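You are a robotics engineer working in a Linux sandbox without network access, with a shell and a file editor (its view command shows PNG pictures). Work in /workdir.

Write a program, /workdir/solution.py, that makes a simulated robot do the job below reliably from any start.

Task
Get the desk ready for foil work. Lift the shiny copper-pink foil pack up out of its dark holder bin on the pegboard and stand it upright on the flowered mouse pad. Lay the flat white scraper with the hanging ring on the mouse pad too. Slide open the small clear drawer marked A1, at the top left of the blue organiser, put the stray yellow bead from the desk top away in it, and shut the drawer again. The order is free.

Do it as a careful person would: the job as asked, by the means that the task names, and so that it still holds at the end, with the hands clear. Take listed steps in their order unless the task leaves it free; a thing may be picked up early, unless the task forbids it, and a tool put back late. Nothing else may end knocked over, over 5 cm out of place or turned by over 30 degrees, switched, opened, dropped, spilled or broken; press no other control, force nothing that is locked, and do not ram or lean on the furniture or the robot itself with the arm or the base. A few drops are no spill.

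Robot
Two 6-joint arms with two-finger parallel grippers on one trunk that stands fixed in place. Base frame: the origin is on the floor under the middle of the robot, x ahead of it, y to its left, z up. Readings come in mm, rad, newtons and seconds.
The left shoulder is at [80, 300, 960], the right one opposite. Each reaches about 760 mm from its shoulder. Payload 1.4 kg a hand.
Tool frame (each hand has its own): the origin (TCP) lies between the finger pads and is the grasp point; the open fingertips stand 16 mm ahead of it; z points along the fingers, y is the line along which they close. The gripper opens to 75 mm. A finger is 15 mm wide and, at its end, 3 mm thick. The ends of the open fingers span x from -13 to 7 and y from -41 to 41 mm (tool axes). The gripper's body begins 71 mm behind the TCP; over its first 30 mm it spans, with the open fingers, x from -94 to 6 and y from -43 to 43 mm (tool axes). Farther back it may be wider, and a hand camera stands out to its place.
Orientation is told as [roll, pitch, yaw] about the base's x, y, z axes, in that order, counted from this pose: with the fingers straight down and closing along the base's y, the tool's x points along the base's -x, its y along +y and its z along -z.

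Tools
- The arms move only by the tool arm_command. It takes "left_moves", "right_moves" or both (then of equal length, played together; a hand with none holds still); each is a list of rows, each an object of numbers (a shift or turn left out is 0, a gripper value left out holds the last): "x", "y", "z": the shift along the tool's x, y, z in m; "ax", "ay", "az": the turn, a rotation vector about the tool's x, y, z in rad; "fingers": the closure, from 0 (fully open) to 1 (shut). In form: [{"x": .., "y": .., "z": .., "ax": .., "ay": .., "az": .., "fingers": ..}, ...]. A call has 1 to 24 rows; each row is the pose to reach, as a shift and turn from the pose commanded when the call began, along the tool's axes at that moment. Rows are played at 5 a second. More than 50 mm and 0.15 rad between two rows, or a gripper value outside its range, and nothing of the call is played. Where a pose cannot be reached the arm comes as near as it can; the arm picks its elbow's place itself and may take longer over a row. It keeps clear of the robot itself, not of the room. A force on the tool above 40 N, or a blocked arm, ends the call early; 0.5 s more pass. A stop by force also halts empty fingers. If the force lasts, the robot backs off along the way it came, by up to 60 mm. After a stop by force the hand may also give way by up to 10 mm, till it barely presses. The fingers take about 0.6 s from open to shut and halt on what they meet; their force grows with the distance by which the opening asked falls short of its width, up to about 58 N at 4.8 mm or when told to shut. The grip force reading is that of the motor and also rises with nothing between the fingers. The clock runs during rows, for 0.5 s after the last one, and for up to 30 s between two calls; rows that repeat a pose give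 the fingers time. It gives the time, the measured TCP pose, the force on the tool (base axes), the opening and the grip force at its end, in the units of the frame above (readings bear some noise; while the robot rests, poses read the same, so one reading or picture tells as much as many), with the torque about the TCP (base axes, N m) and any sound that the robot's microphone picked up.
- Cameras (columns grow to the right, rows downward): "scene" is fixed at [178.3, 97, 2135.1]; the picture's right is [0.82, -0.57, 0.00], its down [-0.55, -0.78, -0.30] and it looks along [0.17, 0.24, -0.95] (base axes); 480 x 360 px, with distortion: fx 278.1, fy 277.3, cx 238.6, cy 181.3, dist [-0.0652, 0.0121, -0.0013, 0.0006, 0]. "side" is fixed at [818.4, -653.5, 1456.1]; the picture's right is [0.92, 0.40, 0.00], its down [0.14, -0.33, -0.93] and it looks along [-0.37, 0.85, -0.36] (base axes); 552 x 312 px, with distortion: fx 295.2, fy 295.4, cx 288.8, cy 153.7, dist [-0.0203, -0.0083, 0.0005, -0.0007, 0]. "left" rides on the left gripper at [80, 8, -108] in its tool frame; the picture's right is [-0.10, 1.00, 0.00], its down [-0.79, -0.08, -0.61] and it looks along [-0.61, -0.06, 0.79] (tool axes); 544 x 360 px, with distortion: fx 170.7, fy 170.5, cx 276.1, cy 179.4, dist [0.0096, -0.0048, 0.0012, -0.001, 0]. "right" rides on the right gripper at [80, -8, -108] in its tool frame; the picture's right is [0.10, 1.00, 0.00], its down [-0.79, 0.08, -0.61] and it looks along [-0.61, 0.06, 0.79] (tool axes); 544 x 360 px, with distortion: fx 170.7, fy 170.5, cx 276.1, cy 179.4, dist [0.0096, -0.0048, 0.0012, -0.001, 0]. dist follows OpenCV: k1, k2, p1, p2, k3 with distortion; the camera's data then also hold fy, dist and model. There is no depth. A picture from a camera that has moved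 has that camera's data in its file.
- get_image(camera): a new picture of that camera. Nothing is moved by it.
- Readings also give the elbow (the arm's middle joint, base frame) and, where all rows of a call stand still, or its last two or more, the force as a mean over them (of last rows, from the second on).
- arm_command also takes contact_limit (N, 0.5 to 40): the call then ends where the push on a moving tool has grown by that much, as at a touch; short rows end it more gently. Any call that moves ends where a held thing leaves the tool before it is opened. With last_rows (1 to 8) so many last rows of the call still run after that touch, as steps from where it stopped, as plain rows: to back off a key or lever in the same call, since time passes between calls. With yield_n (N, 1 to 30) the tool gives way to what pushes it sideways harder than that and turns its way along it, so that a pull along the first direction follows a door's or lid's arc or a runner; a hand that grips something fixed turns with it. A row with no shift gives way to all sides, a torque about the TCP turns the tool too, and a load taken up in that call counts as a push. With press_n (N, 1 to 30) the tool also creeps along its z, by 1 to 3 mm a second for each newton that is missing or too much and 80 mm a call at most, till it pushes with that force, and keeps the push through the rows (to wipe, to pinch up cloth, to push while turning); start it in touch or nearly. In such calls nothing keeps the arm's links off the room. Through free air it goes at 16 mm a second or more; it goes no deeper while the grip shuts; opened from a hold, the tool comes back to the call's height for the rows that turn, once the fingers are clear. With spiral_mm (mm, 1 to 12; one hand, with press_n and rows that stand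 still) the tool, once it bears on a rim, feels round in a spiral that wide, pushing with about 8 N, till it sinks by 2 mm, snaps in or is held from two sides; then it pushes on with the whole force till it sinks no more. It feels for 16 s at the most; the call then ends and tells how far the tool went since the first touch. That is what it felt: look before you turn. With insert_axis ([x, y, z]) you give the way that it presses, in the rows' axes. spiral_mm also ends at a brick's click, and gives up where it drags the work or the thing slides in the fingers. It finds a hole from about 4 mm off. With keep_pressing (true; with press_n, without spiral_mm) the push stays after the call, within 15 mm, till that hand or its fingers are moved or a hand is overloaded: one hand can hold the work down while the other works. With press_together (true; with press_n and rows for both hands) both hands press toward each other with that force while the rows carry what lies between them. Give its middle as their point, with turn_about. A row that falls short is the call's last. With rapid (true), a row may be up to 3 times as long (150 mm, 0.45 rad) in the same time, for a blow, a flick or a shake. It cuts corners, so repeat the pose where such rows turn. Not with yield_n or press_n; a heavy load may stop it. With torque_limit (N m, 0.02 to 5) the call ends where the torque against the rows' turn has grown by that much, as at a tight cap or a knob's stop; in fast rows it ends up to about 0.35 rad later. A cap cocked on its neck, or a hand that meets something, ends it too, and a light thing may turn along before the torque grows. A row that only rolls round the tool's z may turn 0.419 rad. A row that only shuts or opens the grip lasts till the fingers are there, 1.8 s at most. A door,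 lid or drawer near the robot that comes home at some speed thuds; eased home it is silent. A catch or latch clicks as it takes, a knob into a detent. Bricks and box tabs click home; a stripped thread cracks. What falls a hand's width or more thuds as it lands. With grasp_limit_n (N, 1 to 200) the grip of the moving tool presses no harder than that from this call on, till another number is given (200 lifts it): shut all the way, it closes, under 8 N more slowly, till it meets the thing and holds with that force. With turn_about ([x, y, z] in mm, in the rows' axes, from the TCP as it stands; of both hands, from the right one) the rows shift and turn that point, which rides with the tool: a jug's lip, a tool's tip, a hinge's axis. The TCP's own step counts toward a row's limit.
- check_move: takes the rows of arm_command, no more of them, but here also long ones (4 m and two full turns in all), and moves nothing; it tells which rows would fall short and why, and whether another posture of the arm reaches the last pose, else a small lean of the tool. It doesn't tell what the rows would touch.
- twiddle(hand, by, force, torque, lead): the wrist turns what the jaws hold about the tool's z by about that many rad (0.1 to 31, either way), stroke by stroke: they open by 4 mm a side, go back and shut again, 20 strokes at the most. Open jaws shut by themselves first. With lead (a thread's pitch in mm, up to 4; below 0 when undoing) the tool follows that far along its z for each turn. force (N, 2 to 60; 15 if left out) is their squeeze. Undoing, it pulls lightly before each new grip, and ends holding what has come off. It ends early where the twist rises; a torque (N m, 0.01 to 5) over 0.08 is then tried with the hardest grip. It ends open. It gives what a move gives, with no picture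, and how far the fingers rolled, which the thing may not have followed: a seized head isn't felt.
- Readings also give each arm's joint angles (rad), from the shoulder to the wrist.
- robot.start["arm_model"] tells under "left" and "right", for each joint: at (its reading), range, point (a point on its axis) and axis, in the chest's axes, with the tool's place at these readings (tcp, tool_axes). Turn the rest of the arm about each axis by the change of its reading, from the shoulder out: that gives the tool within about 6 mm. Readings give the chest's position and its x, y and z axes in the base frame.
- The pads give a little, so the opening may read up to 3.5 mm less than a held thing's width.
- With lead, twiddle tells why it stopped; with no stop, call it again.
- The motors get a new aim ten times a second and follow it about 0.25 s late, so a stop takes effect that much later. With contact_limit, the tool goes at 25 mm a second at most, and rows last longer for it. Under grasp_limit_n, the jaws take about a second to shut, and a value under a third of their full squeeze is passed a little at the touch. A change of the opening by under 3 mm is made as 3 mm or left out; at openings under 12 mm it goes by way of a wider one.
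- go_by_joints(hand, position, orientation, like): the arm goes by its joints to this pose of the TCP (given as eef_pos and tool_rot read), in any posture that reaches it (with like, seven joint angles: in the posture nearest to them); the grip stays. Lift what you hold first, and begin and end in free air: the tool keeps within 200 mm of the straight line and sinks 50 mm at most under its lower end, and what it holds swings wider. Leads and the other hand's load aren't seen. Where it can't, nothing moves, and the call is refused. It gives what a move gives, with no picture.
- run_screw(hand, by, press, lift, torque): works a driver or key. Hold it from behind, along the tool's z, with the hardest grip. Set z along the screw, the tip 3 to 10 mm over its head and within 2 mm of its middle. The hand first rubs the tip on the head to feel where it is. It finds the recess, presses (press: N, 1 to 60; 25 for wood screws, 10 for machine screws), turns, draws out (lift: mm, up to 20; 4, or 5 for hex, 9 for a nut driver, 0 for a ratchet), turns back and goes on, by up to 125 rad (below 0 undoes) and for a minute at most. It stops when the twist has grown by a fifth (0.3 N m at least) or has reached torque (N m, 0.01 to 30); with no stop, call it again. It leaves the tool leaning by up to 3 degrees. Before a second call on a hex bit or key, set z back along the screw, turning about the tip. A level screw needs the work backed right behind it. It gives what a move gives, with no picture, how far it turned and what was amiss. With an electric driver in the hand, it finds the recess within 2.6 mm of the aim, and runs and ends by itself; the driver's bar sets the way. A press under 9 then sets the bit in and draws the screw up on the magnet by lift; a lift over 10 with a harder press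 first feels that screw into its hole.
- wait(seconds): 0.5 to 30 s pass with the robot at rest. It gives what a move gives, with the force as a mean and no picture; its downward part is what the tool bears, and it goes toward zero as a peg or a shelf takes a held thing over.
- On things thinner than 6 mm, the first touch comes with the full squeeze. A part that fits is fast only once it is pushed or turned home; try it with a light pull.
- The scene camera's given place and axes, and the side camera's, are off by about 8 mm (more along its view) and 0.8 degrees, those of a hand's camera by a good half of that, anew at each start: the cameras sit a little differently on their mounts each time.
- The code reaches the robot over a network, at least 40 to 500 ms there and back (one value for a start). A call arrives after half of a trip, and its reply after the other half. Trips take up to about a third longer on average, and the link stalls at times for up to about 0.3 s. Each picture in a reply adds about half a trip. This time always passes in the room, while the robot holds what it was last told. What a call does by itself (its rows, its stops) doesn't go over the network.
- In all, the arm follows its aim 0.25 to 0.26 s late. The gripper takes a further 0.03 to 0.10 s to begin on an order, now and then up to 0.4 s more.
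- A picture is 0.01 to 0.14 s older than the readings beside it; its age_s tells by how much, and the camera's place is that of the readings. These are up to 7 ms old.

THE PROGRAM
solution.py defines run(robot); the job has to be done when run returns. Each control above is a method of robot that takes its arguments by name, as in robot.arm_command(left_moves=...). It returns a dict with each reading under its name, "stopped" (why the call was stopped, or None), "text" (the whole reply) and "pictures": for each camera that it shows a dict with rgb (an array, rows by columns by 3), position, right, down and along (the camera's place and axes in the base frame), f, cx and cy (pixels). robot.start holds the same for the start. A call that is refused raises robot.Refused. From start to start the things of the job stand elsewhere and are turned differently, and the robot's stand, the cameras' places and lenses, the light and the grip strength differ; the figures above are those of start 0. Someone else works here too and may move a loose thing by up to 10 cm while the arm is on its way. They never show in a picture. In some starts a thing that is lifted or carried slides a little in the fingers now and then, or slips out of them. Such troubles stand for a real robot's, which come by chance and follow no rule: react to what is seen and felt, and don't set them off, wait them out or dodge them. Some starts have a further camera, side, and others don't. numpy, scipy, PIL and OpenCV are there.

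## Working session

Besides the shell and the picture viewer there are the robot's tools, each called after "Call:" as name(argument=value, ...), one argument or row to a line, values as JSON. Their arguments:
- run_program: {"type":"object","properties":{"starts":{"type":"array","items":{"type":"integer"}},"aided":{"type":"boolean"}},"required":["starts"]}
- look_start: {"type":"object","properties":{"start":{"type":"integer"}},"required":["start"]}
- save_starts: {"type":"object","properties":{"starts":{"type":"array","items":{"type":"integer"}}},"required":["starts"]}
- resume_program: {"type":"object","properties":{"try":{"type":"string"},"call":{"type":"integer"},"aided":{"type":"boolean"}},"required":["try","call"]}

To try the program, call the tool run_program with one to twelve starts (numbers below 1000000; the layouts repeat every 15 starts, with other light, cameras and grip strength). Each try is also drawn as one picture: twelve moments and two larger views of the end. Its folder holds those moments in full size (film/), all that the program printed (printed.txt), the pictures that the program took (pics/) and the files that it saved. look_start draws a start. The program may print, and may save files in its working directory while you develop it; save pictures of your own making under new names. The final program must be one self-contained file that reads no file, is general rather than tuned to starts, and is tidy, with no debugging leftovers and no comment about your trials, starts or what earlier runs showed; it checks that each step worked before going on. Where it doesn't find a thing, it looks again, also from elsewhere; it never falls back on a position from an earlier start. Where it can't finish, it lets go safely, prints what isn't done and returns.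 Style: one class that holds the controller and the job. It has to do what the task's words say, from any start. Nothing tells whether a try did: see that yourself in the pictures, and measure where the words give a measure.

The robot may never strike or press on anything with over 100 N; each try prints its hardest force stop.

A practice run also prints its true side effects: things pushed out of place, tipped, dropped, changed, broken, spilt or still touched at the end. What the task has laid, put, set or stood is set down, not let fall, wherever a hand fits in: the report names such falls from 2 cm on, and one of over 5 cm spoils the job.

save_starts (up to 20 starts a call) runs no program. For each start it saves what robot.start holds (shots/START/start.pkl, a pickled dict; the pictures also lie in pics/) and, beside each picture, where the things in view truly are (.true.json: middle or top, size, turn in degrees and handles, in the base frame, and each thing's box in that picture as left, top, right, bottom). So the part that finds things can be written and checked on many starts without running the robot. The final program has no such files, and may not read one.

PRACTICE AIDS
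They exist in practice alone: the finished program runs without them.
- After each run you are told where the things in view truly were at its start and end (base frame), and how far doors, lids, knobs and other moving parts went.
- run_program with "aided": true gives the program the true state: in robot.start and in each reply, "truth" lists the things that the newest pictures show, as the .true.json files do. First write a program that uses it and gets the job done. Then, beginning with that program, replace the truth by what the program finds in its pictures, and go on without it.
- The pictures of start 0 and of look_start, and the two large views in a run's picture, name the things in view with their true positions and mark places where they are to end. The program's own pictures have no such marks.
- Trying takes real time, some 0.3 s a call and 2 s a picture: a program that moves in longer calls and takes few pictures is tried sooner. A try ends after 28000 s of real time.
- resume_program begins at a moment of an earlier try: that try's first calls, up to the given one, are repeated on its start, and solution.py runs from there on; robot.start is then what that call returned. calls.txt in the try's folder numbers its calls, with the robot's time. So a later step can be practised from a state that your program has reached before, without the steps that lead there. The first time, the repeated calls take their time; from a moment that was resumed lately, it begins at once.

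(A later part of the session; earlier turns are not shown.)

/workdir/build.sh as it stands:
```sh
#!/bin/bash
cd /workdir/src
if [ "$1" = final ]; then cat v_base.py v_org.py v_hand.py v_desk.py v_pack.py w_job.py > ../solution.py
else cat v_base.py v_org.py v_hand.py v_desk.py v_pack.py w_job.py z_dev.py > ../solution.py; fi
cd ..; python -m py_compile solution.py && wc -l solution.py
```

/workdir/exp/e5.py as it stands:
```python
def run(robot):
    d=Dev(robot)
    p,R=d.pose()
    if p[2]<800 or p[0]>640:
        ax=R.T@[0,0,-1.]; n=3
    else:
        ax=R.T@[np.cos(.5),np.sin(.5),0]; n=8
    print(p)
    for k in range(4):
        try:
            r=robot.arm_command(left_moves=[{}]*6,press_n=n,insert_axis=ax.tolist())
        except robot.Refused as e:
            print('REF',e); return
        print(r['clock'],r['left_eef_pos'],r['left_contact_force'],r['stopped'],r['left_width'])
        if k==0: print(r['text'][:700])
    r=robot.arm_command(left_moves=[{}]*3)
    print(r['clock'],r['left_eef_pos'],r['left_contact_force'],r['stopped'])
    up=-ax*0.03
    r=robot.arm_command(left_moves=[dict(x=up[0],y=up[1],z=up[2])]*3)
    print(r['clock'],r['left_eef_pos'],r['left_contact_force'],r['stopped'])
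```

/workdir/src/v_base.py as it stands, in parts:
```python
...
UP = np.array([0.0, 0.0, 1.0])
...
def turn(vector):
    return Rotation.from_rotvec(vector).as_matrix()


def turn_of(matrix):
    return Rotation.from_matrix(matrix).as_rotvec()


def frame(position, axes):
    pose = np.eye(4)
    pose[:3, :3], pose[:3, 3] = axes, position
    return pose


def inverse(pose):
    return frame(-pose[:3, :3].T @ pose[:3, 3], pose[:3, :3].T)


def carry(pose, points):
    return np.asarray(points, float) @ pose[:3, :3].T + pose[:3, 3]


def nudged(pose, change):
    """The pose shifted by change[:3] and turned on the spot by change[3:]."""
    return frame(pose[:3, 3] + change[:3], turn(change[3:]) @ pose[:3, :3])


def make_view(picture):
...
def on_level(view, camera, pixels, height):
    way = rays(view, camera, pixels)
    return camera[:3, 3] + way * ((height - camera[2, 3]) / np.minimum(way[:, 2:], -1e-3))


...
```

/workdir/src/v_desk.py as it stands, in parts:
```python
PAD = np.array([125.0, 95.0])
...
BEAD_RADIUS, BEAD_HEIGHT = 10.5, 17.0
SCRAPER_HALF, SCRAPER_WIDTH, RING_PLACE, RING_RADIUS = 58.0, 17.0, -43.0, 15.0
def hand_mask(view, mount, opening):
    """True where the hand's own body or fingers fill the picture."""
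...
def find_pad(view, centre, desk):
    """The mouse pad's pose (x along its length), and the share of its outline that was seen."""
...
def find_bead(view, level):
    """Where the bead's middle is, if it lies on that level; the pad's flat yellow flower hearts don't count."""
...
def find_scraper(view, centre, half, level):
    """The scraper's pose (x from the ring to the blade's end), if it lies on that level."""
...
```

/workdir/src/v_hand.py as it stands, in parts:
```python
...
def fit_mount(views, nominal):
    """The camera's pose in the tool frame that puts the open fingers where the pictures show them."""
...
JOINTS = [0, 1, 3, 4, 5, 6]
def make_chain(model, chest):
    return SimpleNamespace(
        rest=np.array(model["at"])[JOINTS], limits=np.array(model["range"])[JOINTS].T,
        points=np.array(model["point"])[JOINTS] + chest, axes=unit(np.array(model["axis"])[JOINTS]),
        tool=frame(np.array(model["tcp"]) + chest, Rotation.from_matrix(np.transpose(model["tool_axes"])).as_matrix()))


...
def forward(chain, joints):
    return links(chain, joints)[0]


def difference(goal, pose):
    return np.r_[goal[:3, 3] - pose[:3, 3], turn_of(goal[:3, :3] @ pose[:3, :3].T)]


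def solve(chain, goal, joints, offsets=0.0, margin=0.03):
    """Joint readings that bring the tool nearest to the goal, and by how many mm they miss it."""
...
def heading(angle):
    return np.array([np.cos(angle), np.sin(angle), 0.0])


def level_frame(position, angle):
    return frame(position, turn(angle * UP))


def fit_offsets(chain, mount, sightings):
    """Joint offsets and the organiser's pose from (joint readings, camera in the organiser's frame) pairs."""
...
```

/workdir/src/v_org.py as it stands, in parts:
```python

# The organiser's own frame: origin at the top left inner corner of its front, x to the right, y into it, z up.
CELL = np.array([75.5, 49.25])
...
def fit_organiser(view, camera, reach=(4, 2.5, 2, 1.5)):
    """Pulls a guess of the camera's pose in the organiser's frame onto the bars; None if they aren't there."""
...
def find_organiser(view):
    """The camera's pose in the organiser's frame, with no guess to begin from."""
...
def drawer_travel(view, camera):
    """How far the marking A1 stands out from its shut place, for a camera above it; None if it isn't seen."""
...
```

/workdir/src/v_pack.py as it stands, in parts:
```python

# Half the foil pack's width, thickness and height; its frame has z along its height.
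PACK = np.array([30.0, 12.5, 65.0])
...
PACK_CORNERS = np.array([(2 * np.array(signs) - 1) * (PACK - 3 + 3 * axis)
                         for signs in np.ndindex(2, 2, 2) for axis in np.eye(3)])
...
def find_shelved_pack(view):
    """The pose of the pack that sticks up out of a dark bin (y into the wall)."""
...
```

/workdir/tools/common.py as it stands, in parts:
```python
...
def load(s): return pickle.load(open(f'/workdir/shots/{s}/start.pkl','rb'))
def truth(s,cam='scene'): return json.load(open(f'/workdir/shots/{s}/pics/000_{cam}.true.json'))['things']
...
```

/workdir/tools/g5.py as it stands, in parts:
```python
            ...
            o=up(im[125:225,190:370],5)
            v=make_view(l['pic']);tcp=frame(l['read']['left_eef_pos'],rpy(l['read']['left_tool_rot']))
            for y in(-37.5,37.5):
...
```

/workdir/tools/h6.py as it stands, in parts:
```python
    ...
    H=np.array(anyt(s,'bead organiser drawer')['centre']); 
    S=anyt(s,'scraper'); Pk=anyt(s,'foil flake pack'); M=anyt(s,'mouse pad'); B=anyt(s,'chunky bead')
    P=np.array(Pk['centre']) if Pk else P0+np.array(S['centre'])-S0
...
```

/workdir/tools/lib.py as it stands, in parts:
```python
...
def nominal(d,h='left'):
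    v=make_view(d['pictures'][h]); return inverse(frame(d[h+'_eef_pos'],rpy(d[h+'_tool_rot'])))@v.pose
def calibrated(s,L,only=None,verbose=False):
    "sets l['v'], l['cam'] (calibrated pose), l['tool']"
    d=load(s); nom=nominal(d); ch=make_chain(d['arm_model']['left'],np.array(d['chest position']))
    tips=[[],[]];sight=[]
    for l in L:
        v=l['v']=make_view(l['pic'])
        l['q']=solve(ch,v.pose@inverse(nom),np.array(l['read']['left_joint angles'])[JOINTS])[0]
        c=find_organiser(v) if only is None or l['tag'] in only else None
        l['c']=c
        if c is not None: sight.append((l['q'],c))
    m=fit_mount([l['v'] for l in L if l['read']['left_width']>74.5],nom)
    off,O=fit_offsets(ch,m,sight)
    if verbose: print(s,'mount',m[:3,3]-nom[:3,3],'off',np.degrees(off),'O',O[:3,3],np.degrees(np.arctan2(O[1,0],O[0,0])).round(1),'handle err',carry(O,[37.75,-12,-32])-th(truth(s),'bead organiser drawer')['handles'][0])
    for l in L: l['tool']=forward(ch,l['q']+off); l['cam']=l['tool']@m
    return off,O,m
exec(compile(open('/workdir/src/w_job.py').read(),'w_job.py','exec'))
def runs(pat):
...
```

View /workdir/v/a.png

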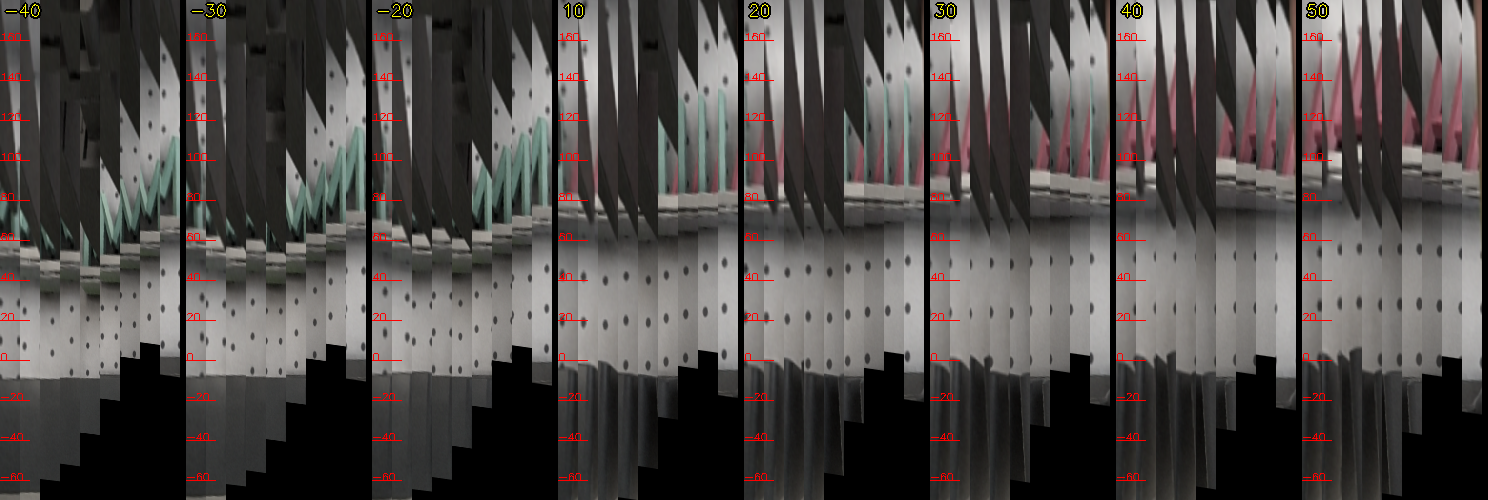

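```bash
cd /workdir; cp src/w_job.py exp/w_job_v1.py; cat > src/w_job.py <<'E'


# Drawer A1 in the organiser's frame, and how high the top of its row lies over the desk.
TAB, TAB_WIDTH, TAB_LENGTH = np.array([37.75, -1.0, -32.5]), 21.0, 16.0
DRAWER_FLOOR, DRAWER_PULL, ORGANISER_HEIGHT = -44.0, 90.0, 206.0
SCRAPER = np.array([SCRAPER_HALF, RING_RADIUS, 5.0])
FULL_OPENING = 75.0
FINGERS_DOWN = np.diag([-1.0, 1, -1])


def hand(position, yaw, pitch, roll=0.0):
    """A tool pose whose fingers lean from straight down by pitch toward the heading yaw (degrees)."""
    spin = Rotation.from_euler("ZY", [yaw, -pitch], degrees=True).as_matrix()
    return frame(position, spin @ FINGERS_DOWN @ turn(np.radians(roll) * UP))


def yaw_of(direction):
    return np.degrees(np.arctan2(direction[1], direction[0]))


def angles_of(pose):
    """The yaw and pitch of a hand whose fingers close along a level line."""
    ahead = np.cross(pose[:3, 1], UP)
    return yaw_of(ahead), np.degrees(np.arctan2(pose[:3, 2] @ ahead, -pose[2, 2]))


def shifted(pose, shift):
    return frame(pose[:3, 3] + shift, pose[:3, :3])


def line(start, end, step):
    """Poses from after the start up to the end, at most step mm and a like turn apart."""
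    change = difference(end, start)
    count = int(max(np.linalg.norm(change[:3]) / step, np.linalg.norm(change[3:]) / min(0.12, step / 150))) + 1
    return [nudged(start, change * (k + 1) / count) for k in range(count)]


def hand_points(opening):
    """Points on the outside of the fingers, the gripper's body and the hand camera (tool frame)."""
    finger = [(7, 0, 16), (7, 3, 16), (-4, 0, 16), (-4, 3, 16), (-15, 5, 4), (7, 7, -9), (-31, 10, -17), (7, 17, -34)]
    finger = np.array(finger, float) + [0, opening / 2, 0]
    body = [(x, y, z) for x in (6, -44, -94) for y in (-50, 0, 50) for z in (-68, -105)]
    wrist = [(x, y, z) for x in (-5, -85) for y in (-40, 40) for z in (-150, -200)]
    camera = [(x, y, z) for x, z in ((98, -94), (112, -113), (64, -122)) for y in (-15, 31)]
    return np.vstack([finger, finger * [1, -1, 1], body, wrist, camera])


def gap_to_box(points, pose, low, high):
    local = carry(inverse(pose), points)
    beyond = np.maximum(np.asarray(low) - local, local - np.asarray(high))
    return np.min(np.linalg.norm(np.maximum(beyond, 0), axis=1) + np.minimum(beyond.max(1), 0))


def require(condition, trouble):
    if not condition:
        raise RuntimeError(trouble)


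class FoilDesk:
    """Controls the left arm and does the job with it; the right arm stays where it is."""

    def __init__(self, robot):
        start = robot.start
        self.robot = robot
        self.chain = make_chain(start["arm_model"]["left"], np.array(start["chest position"]))
        self.shoulder = self.chain.points[0]
        self.right_hand = level_frame(start["right_eef_pos"], 0.0)
        self.offsets = np.zeros(6)
        self.read(start)
        self.aim, self.aim_known = self.reading, False
        self.nominal = self.mount = inverse(self.reading) @ make_view(start["pictures"]["left"]).pose
        self.sightings = []
        self.organiser = self.desk = self.pad = self.bead = self.scraper = self.pack = self.load = None
        self.drawer_out, self.shut_mark = 0.0, None

    # Moving

    def read(self, reply):
        axes = Rotation.from_euler("xyz", reply["left_tool_rot"]).as_matrix() @ FINGERS_DOWN
        self.joints = np.array(reply["left_joint angles"])[JOINTS]
        self.opening = reply["left_width"]
        self.take_reading(frame(reply["left_eef_pos"], axes))

    def take_reading(self, pose):
        self.reading = pose
        self.joints = solve(self.chain, pose, self.joints, margin=-0.1)[0]

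    @property
    def tool(self):
        """Where the tool truly is, as far as the calibration tells."""
        return forward(self.chain, self.joints + self.offsets)

    def as_read(self, pose):
        return forward(self.chain, solve(self.chain, pose, self.joints, self.offsets)[0])

    def reachable(self, *poses):
        joints = self.chain.rest
        for pose in poses:
            joints, miss = solve(self.chain, pose, joints, self.offsets)
            if miss > 1:
                return False
        return True

    def radial(self, point):
        """The heading from the shoulder to a point, in degrees."""
        return yaw_of(point - self.shoulder)

    def rows(self, aims, opening=None):
        rows = []
        for aim in aims:
            step = inverse(self.aim) @ aim
            values = np.r_[step[:3, 3] / 1000, turn_of(step[:3, :3])]
            rows.append(dict(zip(("x", "y", "z", "ax", "ay", "az"), values.tolist())))
            if opening is not None:
                rows[-1]["fingers"] = float(np.clip(1 - opening / FULL_OPENING, 0, 1))
        return rows

    def play(self, aims, opening=None, **options):
        """Sends poses in the motors' own terms, and watches that the arm gets through them with its load."""
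        for first in range(0, len(aims), 24):
            batch = aims[first:first + 24]
            reply = self.robot.arm_command(left_moves=self.rows(batch, opening), **options)
            self.read(reply)
            stopped = reply["stopped"] or "out of reach" in reply["text"]
            self.aim = self.reading if stopped else batch[-1]
            self.aim_known &= not stopped
            if self.load is not None and not self.holds(self.load.width):
                name, self.load = self.load.name, None
                raise RuntimeError(f"the {name} slipped out of the fingers")
            require(not stopped, "the arm was stopped on its way")

    def renew_aim(self):
        """Rows count from the commanded pose, which a stop leaves unknown; this commands a known one in free air."""
        if not self.aim_known:
            angles = Rotation.from_matrix(self.reading[:3, :3] @ FINGERS_DOWN).as_euler("xyz")
            self.aim = self.reading
            self.read(self.robot.go_by_joints(hand="left", position=self.aim[:3, 3].tolist(), orientation=angles.tolist(),
                                              like=np.insert(self.joints, 2, 0).tolist()))
            self.aim_known = True

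    def go(self, *poses, step=30.0, keep_lead=False, **options):
        """Goes through the poses in straight lines."""
        aims, lead = [self.aim], difference(self.aim, self.reading) * keep_lead
        for pose in poses:
            aims += line(aims[-1], nudged(self.as_read(pose), lead), step)
        self.play(aims[1:] + aims[-1:], **options)

    def settle(self, goal, tolerance=2.0, most=15.0):
        """Leads the command beyond the goal until the soft joints have brought the tool there."""
        wanted = self.as_read(goal)
        for _ in range(10):
            error = difference(wanted, self.reading)
            size = np.linalg.norm(error[:3])
            if size < tolerance:
                return
            lead = difference(self.aim, wanted) + error * np.repeat([max(0.8, 2.5 / size), 0.4], 3)
            lead[:3] *= min(1, most / np.linalg.norm(lead[:3]))
            lead[3:] = np.clip(lead[3:], -0.025, 0.025)
            self.play(line(self.aim, self.within_reach(nudged(wanted, lead)), 20.0))

    def within_reach(self, aim):
        return forward(self.chain, solve(self.chain, aim, self.joints)[0])

    def feel(self, goal, way, slack, firm=9.0, most=24.0):
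        """Creeps along the way until the tool stalls within slack of the goal, with the command firm mm ahead."""
        wanted, gaps = self.as_read(goal), []
        for _ in range(60):
            error = difference(wanted, self.reading)
            gaps.append(error[:3] @ way)
            lead = difference(self.aim, self.reading)[:3] @ way
            if len(gaps) > 3 and gaps[-4] - gaps[-1] < 2.5 and gaps[-1] < slack and lead > firm:
                return True
            if gaps[-1] < -slack or lead > most:
                break
            moving = len(gaps) == 1 or gaps[-2] - gaps[-1] > 1
            aside = np.clip(0.4 * (error[:3] - gaps[-1] * way), -2, 2) * moving
            step = np.r_[np.clip((gaps[-1] - slack) / 2, 3, 8) * way + aside, 0.2 * error[3:] * moving]
            self.play([self.within_reach(nudged(self.aim, step))])
        return False

    def fingers(self, opening, force=200):
        self.play([self.aim] * 4, opening=opening, grasp_limit_n=force)

    def holds(self, width):
        return width - 5 < self.opening < width + 4

    def release(self, room):
        """Opens the fingers by so much; gives the pose in which the load was left."""
        load, self.load = self.load, None
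        self.fingers(min(self.opening + room, FULL_OPENING))
        return self.tool @ load.pose

    def retreat(self):
        """Backs out of wherever a step was broken off."""
        if self.load is None:
            self.fingers(min(self.opening + 14, FULL_OPENING))
        tool = self.tool
        self.go(shifted(tool, 50 * (UP if self.load else -tool[:3, 2])), step=10.0)
        self.renew_aim()

    def clearance(self, pose, opening):
        """How far the hand and its load stay from the back of the desk, what stands before it, and the robot."""
        points = hand_points(opening)
        points = carry(pose, points if self.load is None else np.vstack([points, self.load.points]))
        base = frame(self.shoulder, np.eye(3))
        gaps = [-TAB_LENGTH - carry(inverse(self.organiser), points)[:, 1].max(),
                gap_to_box(points, base, (-300, -900, -900), (80, 200, -60)),
                gap_to_box(points, base, (-300, -65, -900), (65, 65, 120)),
                gap_to_box(points, self.right_hand, (-300, -55, -16), (100, 55, 400))]
        if self.drawer_out > 3:
            low = (0, -self.drawer_out - TAB_LENGTH, -CELL[1])
            gaps.append(gap_to_box(points, self.organiser, low, (CELL[0], 0, 0)))
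        if self.pack is not None:
            gaps.append(gap_to_box(points, self.pack, -PACK, PACK) - 25)
        return min(gaps)

    def route(self, goal, *further):
        """The shortest of a few ways to the goal that stays in reach and clear of things; None without one."""
        if not self.reachable(goal, *further):
            return None
        start, back = self.tool, -self.organiser[:3, 1]
        least = min(25, *(self.clearance(pose, self.opening) - 4 for pose in (start, goal)))
        ways = [[goal]]
        for away, rise in ((0, 50), (50, 0), (50, 50), (0, 120), (100, 0), (100, 80), (50, 150), (160, 40), (0, 200)):
            first, last = (shifted(pose, away * back + rise * UP) for pose in (start, goal))
            ways += [[first, goal], [last, goal], [first, last, goal]]
        for way in ways:
            poses = [p for a, b in zip([start] + way, way) for p in line(a, b, 20.0)]
            if min(self.clearance(p, self.opening) for p in poses) >= least and self.reachable(*poses[::-3]):
                aims = [self.as_read(p) for p in poses[::-(len(poses) // 12 + 1)][::-1] + list(further)]
                if "every row is in reach" in self.robot.check_move(left_moves=self.rows(aims))["text"]:
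                    return way
        return None

    def travel(self, goal, **options):
        way = self.route(goal)
        require(way is not None, "there is no free way for the arm")
        self.go(*way, **options)

    # Seeing

    def look(self):
        view = make_view(self.robot.get_image(camera="left")["pictures"]["left"])
        self.take_reading(view.pose @ inverse(self.nominal))
        view.pose = self.tool @ self.mount
        view.hidden = hand_mask(view, self.mount, self.opening)
        return view

    def sight_organiser(self, view):
        """Corrects the organiser's place as seen from here; gives the camera's pose in its frame, or None."""
        guess = inverse(self.organiser) @ view.pose
        camera = fit_organiser(view, guess)
        if camera is None:
            camera = find_organiser(view)
        if camera is None or np.linalg.norm(camera[:3, 3] - guess[:3, 3]) > 25:
            return None
        tab = carry(view.pose @ inverse(camera), TAB)
        self.organiser = shifted(self.organiser, tab - carry(self.organiser, TAB))
        return camera

    def fit_calibration(self):
        """Fits the joint offsets to the sightings that agree with each other; gives their number."""
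        places = [carry(forward(self.chain, q) @ self.mount @ inverse(c), TAB) for q, c in self.sightings]
        middle = min(places, key=lambda place: np.linalg.norm(np.array(places) - place, axis=1).sum())
        agreed = [s for s, place in zip(self.sightings, places) if np.linalg.norm(place - middle) < 42]
        self.offsets, self.organiser = fit_offsets(self.chain, self.mount, agreed)
        self.desk = self.organiser[2, 3] - ORGANISER_HEIGHT
        return len(agreed)

    def calibrate(self):
        """Finds the organiser, and learns from several views of its grid how the readings differ from the truth."""
        views = []

        def take_view():
            views.append(self.look())
            camera = find_organiser(views[-1])
            if camera is not None:
                self.sightings.append((self.joints, camera))

        self.renew_aim()
        for place, yaw, pitch in (((260, -70, 40), 10, 45), ((220, -130, 20), 0, 55), ((200, 0, 60), -20, 50),
                                  ((200, -100, 40), 35, 55), ((180, -200, 0), -10, 60)):
            self.go(hand(self.shoulder + place, yaw, pitch), opening=FULL_OPENING)
            take_view()
            if len(self.sightings) >= 2:
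                break
        require(self.sightings, "the blue organiser isn't in sight")
        self.fit_calibration()
        for place, yaw, pitch, roll in (((110, -190, -10), 65, 35, 0), ((150, -150, -50), 50, 50, 0),
                                        ((60, -140, -40), 75, 80, 0), ((60, -140, -40), 75, 75, -75),
                                        ((20, -170, -20), 95, 65, 45), ((38, -160, -10), 90, 45, 0)):
            way = self.route(self.organiser @ hand(place, yaw, pitch, roll))
            if way is not None:
                self.go(*way)
                take_view()
        mount = fit_mount(views, self.nominal)
        self.mount = self.nominal if mount is None else mount
        require(self.fit_calibration() >= 3, "the blue organiser wasn't seen well enough")

    def desk_views(self):
        """Poses from which the camera looks over the desk before the robot."""
        below = np.r_[self.shoulder[:2], self.desk]
        for yaw, reach, height, pitch in ((-15, 250, 240, 20), (-45, 330, 220, 30), (10, 220, 190, 10),
                                          (-60, 430, 200, 35), (-30, 400, 180, 25), (35, 250, 220, 15),
                                          (-50, 260, 200, 0)):
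            yield hand(below + reach * heading(np.radians(yaw)) + height * UP, yaw, pitch)

    def view_of(self, point):
        """A pose that shows the desk around a point."""
        yaw, above = self.radial(point), np.r_[point[:2], self.desk + (170 if self.pack is None else 220)]
        poses = [hand(above - back * heading(np.radians(yaw)), yaw, pitch) for back, pitch in (
            (90, 25), (120, 25), (150, 25), (30, 10), (0, 0), (-40, 0), (190, 30), (230, 30), (280, 35))]
        return next((p for p in poses if self.reachable(p) and self.clearance(p, self.opening) > 25), poses[0])

    def search(self, finder, poses):
        """What the finder makes of the first view that shows its thing; None if none does."""
        for pose in poses:
            way = self.route(pose)
            if way is not None:
                self.go(*way)
                found = finder(self.look())
                if found is not None:
                    return found
        return None

    def search_desk(self, finder, last_seen):
        poses = [] if last_seen is None else [self.view_of(last_seen[:3, 3])]
        return self.search(finder, poses + list(self.desk_views()))

    def locate(self, name, finder, last_seen):
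        found = self.search_desk(finder, last_seen)
        require(found is not None, f"the {name} isn't in sight")
        return found

    def spot_ahead(self, view):
        """The point of the desk that the part of the picture before the fingers is centred on."""
        return on_level(view, view.pose, [(view.lens[0, 2], view.lens[1, 2] - 30)], self.desk)[0]

    def see_pad(self, view):
        return find_pad(view, self.spot_ahead(view), self.desk)

    def see_bead(self, view):
        middle = find_bead(view, self.desk)
        return None if middle is None else level_frame(middle, 0.0)

    def see_scraper(self, view):
        half = min(340, 60 + 0.9 * (view.pose[2, 3] - self.desk))
        return find_scraper(view, self.spot_ahead(view), half, self.desk)

    def survey(self):
        self.travel(next(self.desk_views()))
        view = self.look()
        self.pad, self.bead, self.scraper = self.see_pad(view), self.see_bead(view), self.see_scraper(view)

    def room_on_pad(self, points):
        """How far inside the pad's outline the points lie."""
        return np.min(PAD - np.abs(carry(inverse(self.pad), points)[:, :2]))

    # Picking things off the desk

    def at_desk(self, point, yaw, pitch):
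        """The pose with the fingertips on the desk and their pads about that point."""
        pose = hand(np.zeros(3), yaw, pitch)
        pad, lowest = carry(pose, (1, 0, 10)), carry(pose, hand_points(0)[:4])[:, 2].min()
        return shifted(pose, np.array([point[0] - pad[0], point[1] - pad[1], self.desk - lowest]))

    def free_grasp(self, grasps, opening, others):
        """The first of the grasps that is in reach and leaves room for the hand."""
        for grasp in grasps:
            above, points = shifted(grasp, 50 * UP), carry(grasp, hand_points(opening))
            if (min(self.clearance(pose, opening) for pose in (grasp, above)) > 14
                    and all(gap_to_box(points, pose, -half, half) > 6 for pose, half in others if pose is not None)
                    and self.route(above, shifted(grasp, -15 * UP)) is not None):
                return grasp
        raise RuntimeError("there is no room to grasp")

    def hover(self, name, thing, finder, choose, opening):
        """Goes above a thing until it is seen there as it was last; gives its pose."""
        self.fingers(FULL_OPENING)
        for _ in range(5):
            self.travel(shifted(choose(thing, opening), 50 * UP))
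            last, thing = thing, finder(self.look())
            if thing is None:
                thing = self.locate(name, finder, last)
            elif np.linalg.norm(thing[:2, 3] - last[:2, 3]) < 12:
                return thing
        raise RuntimeError(f"the {name} isn't where it was seen")

    def pick(self, name, thing, finder, choose, width, half):
        """Grasps a low thing and lifts it."""
        opening = width + 26
        thing = self.hover(name, thing, finder, choose, opening)
        grasp = choose(thing, opening)
        self.travel(shifted(grasp, 26 * UP), opening=opening)
        self.settle(shifted(grasp, 26 * UP), 3)
        require(self.feel(grasp, -UP, 10), f"the fingers didn't reach the desk beside the {name}")
        self.desk += self.tool[2, 3] - grasp[2, 3]
        seen = finder(self.look())
        thing = thing if seen is None else seen
        grasp = self.at_desk(thing[:3, 3], *angles_of(grasp))
        require(np.linalg.norm(difference(grasp, self.tool)[:3]) < 14, f"the {name} isn't between the fingers")
        self.settle(shifted(grasp, UP), 3)
        self.grip(name, thing, half, width, 25)
        self.go(shifted(self.tool, 50 * UP), step=12.0)

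    def grip(self, name, thing, half, width, force):
        held = inverse(self.tool) @ thing
        held[1, 3] = 0
        self.fingers(0, force)
        require(self.holds(width), f"the fingers missed the {name}")
        corners = (2 * np.array(list(np.ndindex(2, 2, 2))) - 1) * half
        self.load = SimpleNamespace(name=name, width=width, pose=held, points=carry(held, corners), taken=self.tool)

    # The drawer and the bead

    def at_tab(self, out, depth=4.0, rise=0.0):
        """The pose with the fingertips that far from the drawer's front, on both sides of its tab."""
        pose = hand(np.zeros(3), 90, 65)
        tips = TAB + [0, -out - depth, rise - 2]
        return self.organiser @ shifted(pose, tips - carry(pose, (0, 0, 16)))

    def inspect_drawer(self):
        """Looks down on the drawer and measures by its marking how far it stands out; gives the view."""
        for place, pitch in (((38, -58, 45), 40), ((38, -75, 35), 45), ((60, -70, 60), 35)):
            self.travel(self.organiser @ hand(place, 90, pitch))
            view = self.look()
            camera = self.sight_organiser(view)
            mark = None if camera is None else drawer_travel(view, camera)
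            if mark is not None:
                if self.shut_mark is None:
                    self.shut_mark = np.clip(mark, -1, 1)
                self.drawer_out = mark - self.shut_mark
                return view
        raise RuntimeError("the marking A1 isn't in sight")

    def face_drawer(self, opening, rise=0.0):
        self.travel(self.at_tab(self.drawer_out, 55, rise), opening=opening)
        self.sight_organiser(self.look())
        self.go(self.at_tab(self.drawer_out, 22, rise), step=12.0)
        self.settle(self.at_tab(self.drawer_out, 22, rise))

    def open_drawer(self):
        self.inspect_drawer()
        out, inward = self.drawer_out, self.organiser[:3, 1]
        if out > DRAWER_PULL - 15:
            return
        self.face_drawer(44)
        self.sight_organiser(self.look())
        self.go(self.at_tab(out, 7), step=4.0, keep_lead=True)
        self.settle(self.at_tab(out))
        self.fingers(0)
        require(self.holds(TAB_WIDTH), "the fingers missed the drawer's tab")
        start, self.drawer_out = self.tool, DRAWER_PULL
        goal = shifted(start, (out - DRAWER_PULL) * inward)
        self.go(goal, step=6.0)
        self.settle(goal, 4, 40)
        self.go(self.tool, step=6.0)
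        self.fingers(44)
        self.go(shifted(self.tool, -40 * inward), step=10.0)
        self.inspect_drawer()
        require(self.drawer_out > DRAWER_PULL - 15, "the drawer didn't open far enough")

    def shut_drawer(self):
        self.inspect_drawer()
        if self.drawer_out < 0.8:
            return
        self.face_drawer(38, 6)
        inward = self.organiser[:3, 1]
        home = self.feel(self.at_tab(0, 0, 6), inward, 9, firm=22, most=55)
        self.go(shifted(self.tool, -55 * inward), step=10.0)
        self.inspect_drawer()
        require(self.drawer_out < (1.3 if home else 0.8), "the drawer isn't shut")

    def bead_in_drawer(self, view):
        middle = find_bead(view, self.organiser[2, 3] + DRAWER_FLOOR)
        low, high = (0, -self.drawer_out, -CELL[1]), (CELL[0], 20, 0)
        return middle is not None and gap_to_box([middle], self.organiser, low, high) < 0

    def bead_grasp(self, bead, opening):
        point = bead[:3, 3]
        yaw = self.radial(point)
        grasps = [self.at_desk(point, yaw + swing, pitch)
                  for pitch in (15, 30, 40, 0) for swing in (0, -25, 25, -50, 50, -75, 75, -100, 100)]
        return self.free_grasp(grasps, opening, [(self.scraper, SCRAPER)])

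    def over_floor(self, height):
        """The pose that holds the bead so high over the floor of the open drawer."""
        pose = hand(np.zeros(3), 90, 40)
        middle = np.array([TAB[0], -0.38 * self.drawer_out, DRAWER_FLOOR + BEAD_RADIUS + 1 + height])
        return self.organiser @ shifted(pose, middle - carry(pose, self.load.pose[:3, 3]))

    def put_bead_in_drawer(self):
        if self.load is None:
            if self.bead is None and self.bead_in_drawer(self.inspect_drawer()):
                return
            bead, self.bead = self.locate("bead", self.see_bead, self.bead), None
            self.pick("bead", bead, self.see_bead, self.bead_grasp, 2 * BEAD_RADIUS, BEAD_RADIUS)
        self.inspect_drawer()
        require(self.drawer_out > DRAWER_PULL - 20, "the drawer isn't open")
        self.go(self.over_floor(80), self.over_floor(48), step=12.0)
        self.settle(self.over_floor(48))
        self.go(self.over_floor(16), step=5.0, keep_lead=True)
        self.settle(self.over_floor(5))
        require(np.linalg.norm(difference(self.over_floor(5), self.tool)[:3]) < 9, "the bead didn't get into the drawer")
        clear = shifted(self.over_floor(80), -10 * self.organiser[:3, 1])
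        self.release(9)
        self.go(clear, step=8.0)
        if not self.bead_in_drawer(self.inspect_drawer()):
            self.bead = self.search_desk(self.see_bead, None)
            require(self.bead is None, "the bead fell beside the drawer")

    # The scraper

    def scraper_places(self, held, margin):
        """Tool poses that lay the scraper on the pad with so much reach to spare, the best first."""
        places = []
        for x, y, angles in ((-72, 0, (90, 270)), (72, 0, (90, 270)), (0, -45, (0, 180)), (0, 45, (0, 180)),
                             (-40, -45, (0, 180)), (40, 45, (0, 180)), (40, -45, (0, 180)), (-40, 45, (0, 180))):
            for angle in angles:
                for swing in (0, -20, 20):
                    pose = self.pad @ level_frame((x, y, 4), np.radians(angle + swing)) @ inverse(held)
                    askew = abs((angles_of(pose)[0] - self.radial(pose[:3, 3]) + 180) % 360 - 180)
                    places.append((askew + 2 * abs(swing) + 50 * bool(x * y), pose))
        for _, pose in sorted(places, key=lambda place: place[0]):
            farther = shifted(pose, margin * heading(np.radians(self.radial(pose[:3, 3]))) - 15 * UP)
            if self.clearance(pose, 50) > 20 and self.reachable(farther, shifted(pose, 50 * UP)):
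                yield pose

    def scraper_grasp(self, scraper, opening):
        point, yaw = carry(scraper, (-2, 0, 0)), yaw_of(scraper[:3, 0])
        yaws = sorted((yaw, yaw + 180), key=lambda a: -np.cos(np.radians(a - self.radial(point))))
        grasps = ((self.at_desk(point, a, pitch), margin)
                  for margin in (35, 15) for a in yaws for pitch in (25, 33, 40, 45, 10))
        grasps = (g for g, margin in grasps if next(self.scraper_places(inverse(g) @ scraper, margin), None) is not None)
        return self.free_grasp(grasps, opening, [(self.bead, np.full(3, BEAD_RADIUS))])

    def scraper_on_pad(self):
        self.pad = self.locate("mouse pad", self.see_pad, self.pad)
        self.scraper = self.locate("scraper", self.see_scraper, self.scraper)
        return self.room_on_pad(carry(self.scraper, [(-SCRAPER_HALF, 0, 0), (SCRAPER_HALF, 0, 0)])) > 10

    def lay_scraper(self):
        if self.load is None:
            if self.scraper_on_pad():
                return
            self.pick("scraper", self.scraper, self.see_scraper, self.scraper_grasp, SCRAPER_WIDTH, SCRAPER)
        self.pad = self.locate("mouse pad", self.see_pad, self.pad)
        places = self.scraper_places(self.load.pose, 0)
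        place = next((p for p in places if self.route(shifted(p, 45 * UP), p) is not None), None)
        if place is None:
            self.put_back()
            raise RuntimeError("the mouse pad is out of reach with this grasp")
        self.scraper = self.set_down(place, 26)
        self.go(shifted(self.tool, 55 * UP), step=12.0)
        require(self.scraper_on_pad(), "the scraper doesn't lie on the mouse pad")

    def set_down(self, place, room):
        """Lowers the load until it bears, and lets go of it; gives its pose."""
        self.travel(shifted(place, 50 * UP))
        self.go(shifted(place, 28 * UP), step=10.0)
        self.settle(shifted(place, 28 * UP), 4)
        require(self.feel(place, -UP, 18), f"the {self.load.name} didn't come to rest at the expected height")
        return self.release(room)

    def put_back(self):
        self.set_down(self.load.taken, 26)
        self.retreat()

    # The foil pack

    def pegboard_views(self):
        for yaw, rise in ((35, 290), (60, 290), (10, 290), (45, 200), (45, 370), (85, 290)):
            yield hand(self.shoulder + 210 * heading(np.radians(yaw)) + rise * UP, yaw + 5, 85)

    @staticmethod
    def at_pack(pack, pitch, back=0.0):
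        """The pose that holds the upright pack across its width near its top, or stands back from that."""
        return hand(carry(pack, (0, -3 - back, PACK[2] - 17)), yaw_of(pack[:3, 1]), pitch)

    @staticmethod
    def way_out(pack, grasp):
        """Poses that lean the pack away from the ledge above it, lift it over the bin's rim and bring it forward."""
        poses = []
        for rise, lean, forward_by in ((4, 3, 1), (24, 6, 3), (48, 10, 5), (72, 15, 8), (74, 15, 45), (70, 6, 105)):
            foot = frame((0, -PACK[1] - forward_by, rise - PACK[2]), turn([np.radians(lean), 0, 0]))
            poses.append(pack @ shifted(foot, foot[:3, :3] @ [0, PACK[1], PACK[2]]) @ inverse(pack) @ grasp)
        return poses

    def take_shelved_pack(self, pack):
        for back in (150, 90, 45):
            self.go(self.at_pack(pack, 85, back), step=20.0)
            pack = find_shelved_pack(self.look())
            require(pack is not None, "the foil pack was lost from sight")
        for pitch in range(70, 90, 2):
            way = self.way_out(pack, self.at_pack(pack, pitch))
            if self.reachable(self.at_pack(pack, pitch, -14), *(shifted(pose, 18 * UP) for pose in way)):
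                break
        self.go(self.at_pack(pack, pitch, 40), step=10.0)
        self.settle(self.at_pack(pack, pitch, 40), 2, 22)
        self.go(self.at_pack(pack, pitch, 8), step=5.0, keep_lead=True)
        self.settle(self.at_pack(pack, pitch), 2, 22)
        self.grip("foil pack", pack, PACK, 2 * PACK[0], 12)
        self.go(*way[:4], step=5.0, keep_lead=True)
        self.settle(way[3], 3, 26)
        self.go(*way[4:], step=8.0, keep_lead=True)

    def pack_place(self):
        best = None
        for x, y, swing in np.ndindex(7, 5, 5):
            point = carry(self.pad, (25.0 * x - 75, 22.0 * y - 44, PACK[2]))
            pack = level_frame(point, np.radians(self.radial(point) - 90 + 20 * (swing - 2)))
            pose, corners = pack @ inverse(self.load.pose), carry(pack, PACK_CORNERS)
            room = min(self.room_on_pad(corners), self.clearance(pose, FULL_OPENING))
            if self.scraper is not None:
                room = min(room, gap_to_box(corners, self.scraper, -SCRAPER, SCRAPER),
                           gap_to_box(carry(pose, hand_points(60)), self.scraper, -SCRAPER, SCRAPER) + 15)
            score = min(room, 50) - 3 * abs(swing - 2)
            if (best is None or score > best[0]) and self.reachable(shifted(pose, -25 * UP), shifted(pose, 50 * UP)):
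                best = score, pose
        require(best is not None, "the mouse pad is out of reach")
        return best[1]

    def stand_pack(self):
        if self.load is None:
            self.fingers(FULL_OPENING)
            pack = self.search(find_shelved_pack, self.pegboard_views())
            require(pack is not None, "the foil pack isn't in sight")
            self.take_shelved_pack(pack)
            pitch = angles_of(inverse(self.load.pose))[1]
            self.go(hand(self.shoulder + 300 * heading(np.radians(15)) + 280 * UP, 15, pitch))
        pack = self.set_down(self.pack_place(), FULL_OPENING)
        ahead = heading(np.radians(angles_of(self.tool)[0]))
        self.go(shifted(self.tool, 15 * UP - 35 * ahead), shifted(self.tool, 55 * UP - 90 * ahead), step=8.0)
        self.pack = pack
        self.look()
        self.travel(self.view_of(self.pad[:3, 3]))
        self.look()

    # The job

    def attempt(self, step, tries=4):
        """Does a step, backing out and beginning it anew when it goes wrong; True if it worked."""
        for _ in range(tries):
            try:
                step()
                return True
            except (RuntimeError, self.robot.Refused) as trouble:
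                print(f"{step.__name__}: {trouble}")
                self.retreat()
        return False

    def run(self):
        for step in (self.calibrate, self.survey, self.open_drawer, self.put_bead_in_drawer, self.shut_drawer,
                     self.lay_scraper, self.stand_pack):
            if not self.attempt(step):
                print("not done:", step.__name__)
                return


def run(robot):
    FoilDesk(robot).run()
E
cat > src/z_dev.py <<'E'


import pickle, traceback, inspect
np.set_printoptions(precision=1, suppress=True, linewidth=250)


def where():
    names = [f.function + ':' + str(f.lineno) for f in inspect.stack()[2:10] if f.function not in ('run', '<module>', 'play', 'look', 'go', 'settle', 'feel', 'fingers', 'travel', 'attempt') and 'solution' in f.filename]
    return '<'.join(names[:2])


class Spy:
    def __init__(s, robot):
        s.r = robot; s.start = robot.start; s.last = robot.start; s.pic = None; s.truth = None; s.n = 0; s.say = None
    def __getattr__(s, k):
        return getattr(s.r, k)
    def arm_command(s, **k):
        s.n += 1; s.last = s.r.arm_command(**k); return s.last
    def go_by_joints(s, **k):
        s.n += 1; s.last = s.r.go_by_joints(**k); s.say(f'#{s.n} by joints', np.array(k['position']), s.last['left_eef_pos'], s.last['clock']); return s.last
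    def check_move(s, **k):
        s.n += 1; r = s.r.check_move(**k)
        if 'every row' not in r['text']: s.say(f'#{s.n} check_move', r['text'][:200].replace('\n', ' '))
        return r
    def get_image(s, **k):
        s.n += 1; r = s.r.get_image(**k); s.truth = r.get('truth'); return r


class Dev(FoilDesk):
    def __init__(s, robot):
        s.log = []; s.out = open('trace.txt', 'w'); s.quiet = False; s.steps = []
        super().__init__(Spy(robot)); s.robot.say = s.say
    def say(s, *a):
        print(*a, file=s.out, flush=True)
    def play(s, aims, opening=None, **o):
        ok = False
        try:
            super().play(aims, opening, **o); ok = True
        finally:
            r = s.robot.last; s.steps.append((s.tool[:3, 3], difference(s.aim, s.reading)[:3]))
            extra = [l[:120] for l in r['text'].split('\n') if 'sound' in l or 'heard' in l or 'out of reach' in l]
            if not s.quiet or not ok or extra:
                s.say(f"#{s.robot.n} t{r['clock']:.0f}", where(), 'at', s.tool[:3, 3], np.round(angles_of(s.tool)), 'lag', difference(s.reading, s.aim)[:3], 'F', r['left_contact_force'], 'w', r['left_width'], r['left_grip_force'], '' if ok else 'STOP ' + (r['stopped'] or '')[:160], extra or '')
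    def settle(s, goal, *a, **k):
        n = s.robot.n; s.quiet = True
        try: super().settle(goal, *a, **k)
        finally: s.quiet = False
        r = s.robot.last
        s.say(f"#{s.robot.n} t{r['clock']:.0f}", where(), 'settle', s.robot.n - n, 'err', difference(s.tool, goal)[:3], 'lead', difference(s.aim, s.reading)[:3], 'F', r['left_contact_force'], 'w', r['left_width'])
    def feel(s, goal, way, *a, **k):
        s.quiet = True; s.steps = []
        try: ok = super().feel(goal, way, *a, **k)
        finally: s.quiet = False
        r = s.robot.last
        s.say(f"#{s.robot.n} t{r['clock']:.0f}", where(), 'FEEL', ok, 'err', difference(s.tool, goal)[:3], 'lead', difference(s.aim, s.reading)[:3], 'F', r['left_contact_force'], 'gap/lead', ' '.join(f'{(goal[:3, 3] - p) @ way:.1f}/{l @ way:.0f}' for p, l in s.steps))
        return ok
    def inspect_drawer(s):
        v = super().inspect_drawer(); s.say('   DRAWER', s.drawer_out, 'mark', s.shut_mark, 'q', v.q); return v
    def retreat(s):
        s.say('TROUBLE', traceback.format_exc().strip().split('\n')[-1]); super().retreat()
    def look(s):
        v = super().look()
        s.log.append(dict(tag=where(), rgb=v.rgb.astype(np.uint8), lens=v.lens, dist=v.dist, pose=v.pose, tool=s.tool, mount=s.mount, opening=s.opening, truth=s.robot.truth, joints=s.joints, n=s.robot.n,
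                          state={k: x for k, x in s.__dict__.items() if k in ('organiser', 'desk', 'pad', 'bead', 'scraper', 'pack', 'drawer_out', 'offsets', 'load')}))
        s.say(f'#{s.robot.n} LOOK', len(s.log) - 1, where())
        return v


def run(robot):
    d = Dev(robot)
    try:
        d.run()
    except Exception:
        d.say(traceback.format_exc()); print(traceback.format_exc()[-500:])
    pickle.dump(d.log, open('log.pkl', 'wb'))
E
python - <<'E'
import re
p='/workdir/src/w_job.py'; s=open(p).read()
s=s.replace("""            pitch = angles_of(inverse(self.load.pose))[1]
""","""            pitch = np.degrees(np.arccos(-self.load.pose[2, 2]))
""")
open(p,'w').write(s)
E
./build.sh
```

```text
1380 solution.py
```

Call:
run_program(
  starts=[5,1],
  aided=true,
)

```text
start 5: the program ran to its end; ended at 240 s after 221 calls; force stops 0; side effects: none; picture: runs/011_start5/film.png
truly, at the start (base frame, mm): foil flake pack middle [462.0, 658.0, 1244.0], turned -45.0 degrees; mouse pad middle [608.0, -133.0, 736.0], turned 124.0 degrees; scraper middle [503.0, 220.0, 739.0], turned -45.0 degrees; bead organiser drawer middle [731.0, 283.0, 907.0], slid to 0.0 (shut 0.0, open 101.0); chunky bead middle [461.0, 52.0, 743.0], turned -146.0 degrees; bead organiser top row first drawer top [732.0, 284.0, 897.0], turned -61.0 degrees; two-way radio volume knob middle [585.0, 499.0, 883.0], turned to 0.0 degrees (shut 0.0, open 120.0); two-way radio middle [625.0, 453.0, 872.0], turned -49.0 degrees; two-way radio middle [577.0, 509.0, 872.0], turned -49.0 degrees; two-way radio talk button middle [558.0, 530.0, 837.0], slid to -0.0 (shut 0.0, open 3.0); two-way radio volume knob middle [536.0, 556.0, 883.0], turned to 0.0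 degrees (shut 0.0, open 120.0); two-way radio middle [675.0, 396.0, 872.0], turned -49.0 degrees; radio charger middle [601.0, 481.0, 757.0], turned -49.0 degrees; two-way radio middle [528.0, 565.0, 872.0], turned -49.0 degrees; two-way radio talk button middle [509.0, 586.0, 837.0], slid to -0.0 (shut 0.0, open 3.0); hand cream tube middle [695.0, 260.0, 1000.0], turned -61.0 degrees
truly, at the end (base frame, mm): foil flake pack middle [662.0, -162.0, 803.0], turned -128.0 degrees; mouse pad middle [608.0, -133.0, 736.0], turned 124.0 degrees; scraper middle [549.0, -126.0, 742.0], turned -145.0 degrees; bead organiser drawer middle [731.0, 283.0, 907.0], slid to 0.0 (shut 0.0, open 101.0); chunky bead middle [719.0, 282.0, 907.0], turned -75.0 degrees; bead organiser top row first drawer top [732.0, 284.0, 897.0], turned -61.0 degrees; hand gel bottle middle [763.0, 132.0, 1003.0], turned -45.0 degrees; spray glue can middle [757.0, -325.0, 870.0], turned -45.0 degrees; hand cream tube middle [695.0, 260.0, 1000.0], turned -61.0 degrees; bead tube middle [786.0, 146.0, 857.0], turned 29.0 degrees; bead tube middle [749.0, 213.0, 857.0], turned 30.0 degrees; bead organiser drawer middle [805.0, 149.0, 907.0], slid to 0.0 (shut 0.0, open 101.0); card reader middle [847.0, -8.0, 961.0], turned -61.0 degrees; bead organiser drawer middle [768.0, 216.0, 907.0], slid to 0.0 (shut 0.0, open 101.0); bead tube middle [786.0, 146.0, 808.0], turned 27.0 degrees; bead organiser drawer middle [805.0, 149.0, 858.0], slid to 0.0 (shut 0.0, open 101.0)
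truly, parts that move: bead organiser drawer slides from 0 (shut) to 101 (open) mm: 0 at the start, 0 to 87.8 on the way, 0 at the end; two-way radio volume knob turns from 0 (shut) to 120 (open) degrees: 0 at the start, 0 to 0 on the way, 0 at the end; two-way radio talk button slides from 0 (shut) to 3 (open) mm: -0 at the start, -0 to -0 on the way, -0 at the end; two-way radio volume knob turns from 0 (shut) to 120 (open) degrees: 0 at the start, 0 to 0 on the way, 0 at the end; vinyl plotter go button slides from 0 (shut) to 3 (open) mm: -0 at the start, -0 to -0 on the way, -0 at the end; two-way radio volume knob turns from 0 (shut) to 120 (open) degrees: 0 at the start, 0 to 0 on the way, 0 at the end; vinyl plotter load button slides from 0 (shut) to 3 (open) mm: -0 at the start, -0 to -0 on the way, -0 at the end; two-way radio volume knob turns from 0 (shut) to 120 (open) degrees: 0 at the start, 0 to 0 on the way, 0 at the end

start 1: the program ran to its end; ended at 315 s after 220 calls; force stops 0; side effects: none; picture: runs/011_start1/film.png
truly, at the start (base frame, mm): foil flake pack middle [391.0, 729.0, 1244.0], turned -45.0 degrees; mouse pad middle [500.0, -30.0, 736.0], turned -107.0 degrees; scraper middle [432.0, 291.0, 739.0], turned -45.0 degrees; bead organiser drawer middle [660.0, 354.0, 907.0], slid to 0.0 (shut 0.0, open 101.0); chunky bead middle [303.0, 199.0, 743.0], turned 138.0 degrees; hand cream tube middle [624.0, 331.0, 1000.0], turned -61.0 degrees; bead organiser drawer middle [660.0, 354.0, 858.0], slid to 0.0 (shut 0.0, open 101.0); two-way radio volume knob middle [563.0, 514.0, 883.0], turned to 0.0 degrees (shut 0.0, open 120.0); two-way radio middle [604.0, 467.0, 872.0], turned -49.0 degrees; bead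 organiser drawer middle [660.0, 354.0, 809.0], slid to 0.0 (shut 0.0, open 101.0); two-way radio middle [555.0, 524.0, 872.0], turned -49.0 degrees; two-way radio talk button middle [536.0, 545.0, 837.0], slid to -0.0 (shut 0.0, open 3.0); spray glue can middle [686.0, -255.0, 870.0], turned -45.0 degrees; two-way radio volume knob middle [515.0, 570.0, 883.0], turned to 0.0 degrees (shut 0.0, open 120.0); bead organiser drawer middle [660.0, 354.0, 760.0], slid to 0.0 (shut 0.0, open 101.0); bead organiser drawer middle [697.0, 287.0, 907.0], slid to 0.0 (shut 0.0, open 101.0)
truly, at the end (base frame, mm): foil flake pack middle [497.0, -62.0, 803.0], turned -130.0 degrees; mouse pad middle [500.0, -35.0, 736.0], turned -107.0 degrees; scraper middle [520.0, 32.0, 742.0], turned -108.0 degrees; bead organiser drawer middle [660.0, 354.0, 907.0], slid to 0.0 (shut 0.0, open 101.0); spray glue can middle [686.0, -255.0, 870.0], turned -45.0 degrees; hand gel bottle middle [693.0, 203.0, 1003.0], turned -45.0 degrees; sealed snap tub middle [732.0, -329.0, 834.0], turned -48.0 degrees; sealed snap tub middle [732.0, -329.0, 768.0], turned -43.0 degrees; card reader middle [776.0, 63.0, 961.0], turned -61.0 degrees; bead tube middle [715.0, 217.0, 857.0], turned 29.0 degrees; bead organiser drawer middle [734.0, 220.0, 907.0], slid to 0.0 (shut 0.0, open 101.0); hand cream tube middle [624.0, 331.0, 1000.0], turned -61.0 degrees; bead organiser drawer middle [771.0, 153.0, 907.0], slid to -0.0 (shut 0.0, open 101.0); bead tube middle [715.0, 217.0, 808.0], turned 27.0 degrees; bead organiser drawer middle [734.0, 220.0, 858.0], slid to 0.0 (shut 0.0, open 101.0); bead organiser drawer middle [771.0, 153.0, 858.0], slid to 0.0 (shut 0.0, open 101.0)
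truly, parts that move: bead organiser drawer slides from 0 (shut) to 101 (open) mm: 0 at the start, 0 to 87.7 on the way, 0 at the end; two-way radio volume knob turns from 0 (shut) to 120 (open) degrees: 0 at the start, 0 to 0 on the way, 0 at the end; two-way radio talk button slides from 0 (shut) to 3 (open) mm: -0 at the start, -0 to -0 on the way, -0 at the end; two-way radio volume knob turns from 0 (shut) to 120 (open) degrees: 0 at the start, 0 to 0 on the way, 0 at the end; two-way radio volume knob turns from 0 (shut) to 120 (open) degrees: 0 at the start, 0 to 0 on the way, 0 at the end; two-way radio volume knob turns from 0 (shut) to 120 (open) degrees: 0 at the start, 0 to 0 on the way, 0 at the end; pliers moving handle turns from 0 (shut) to 35 (open) degrees: -0 at the start, -0 to -0 on the way, -0 at the end
```

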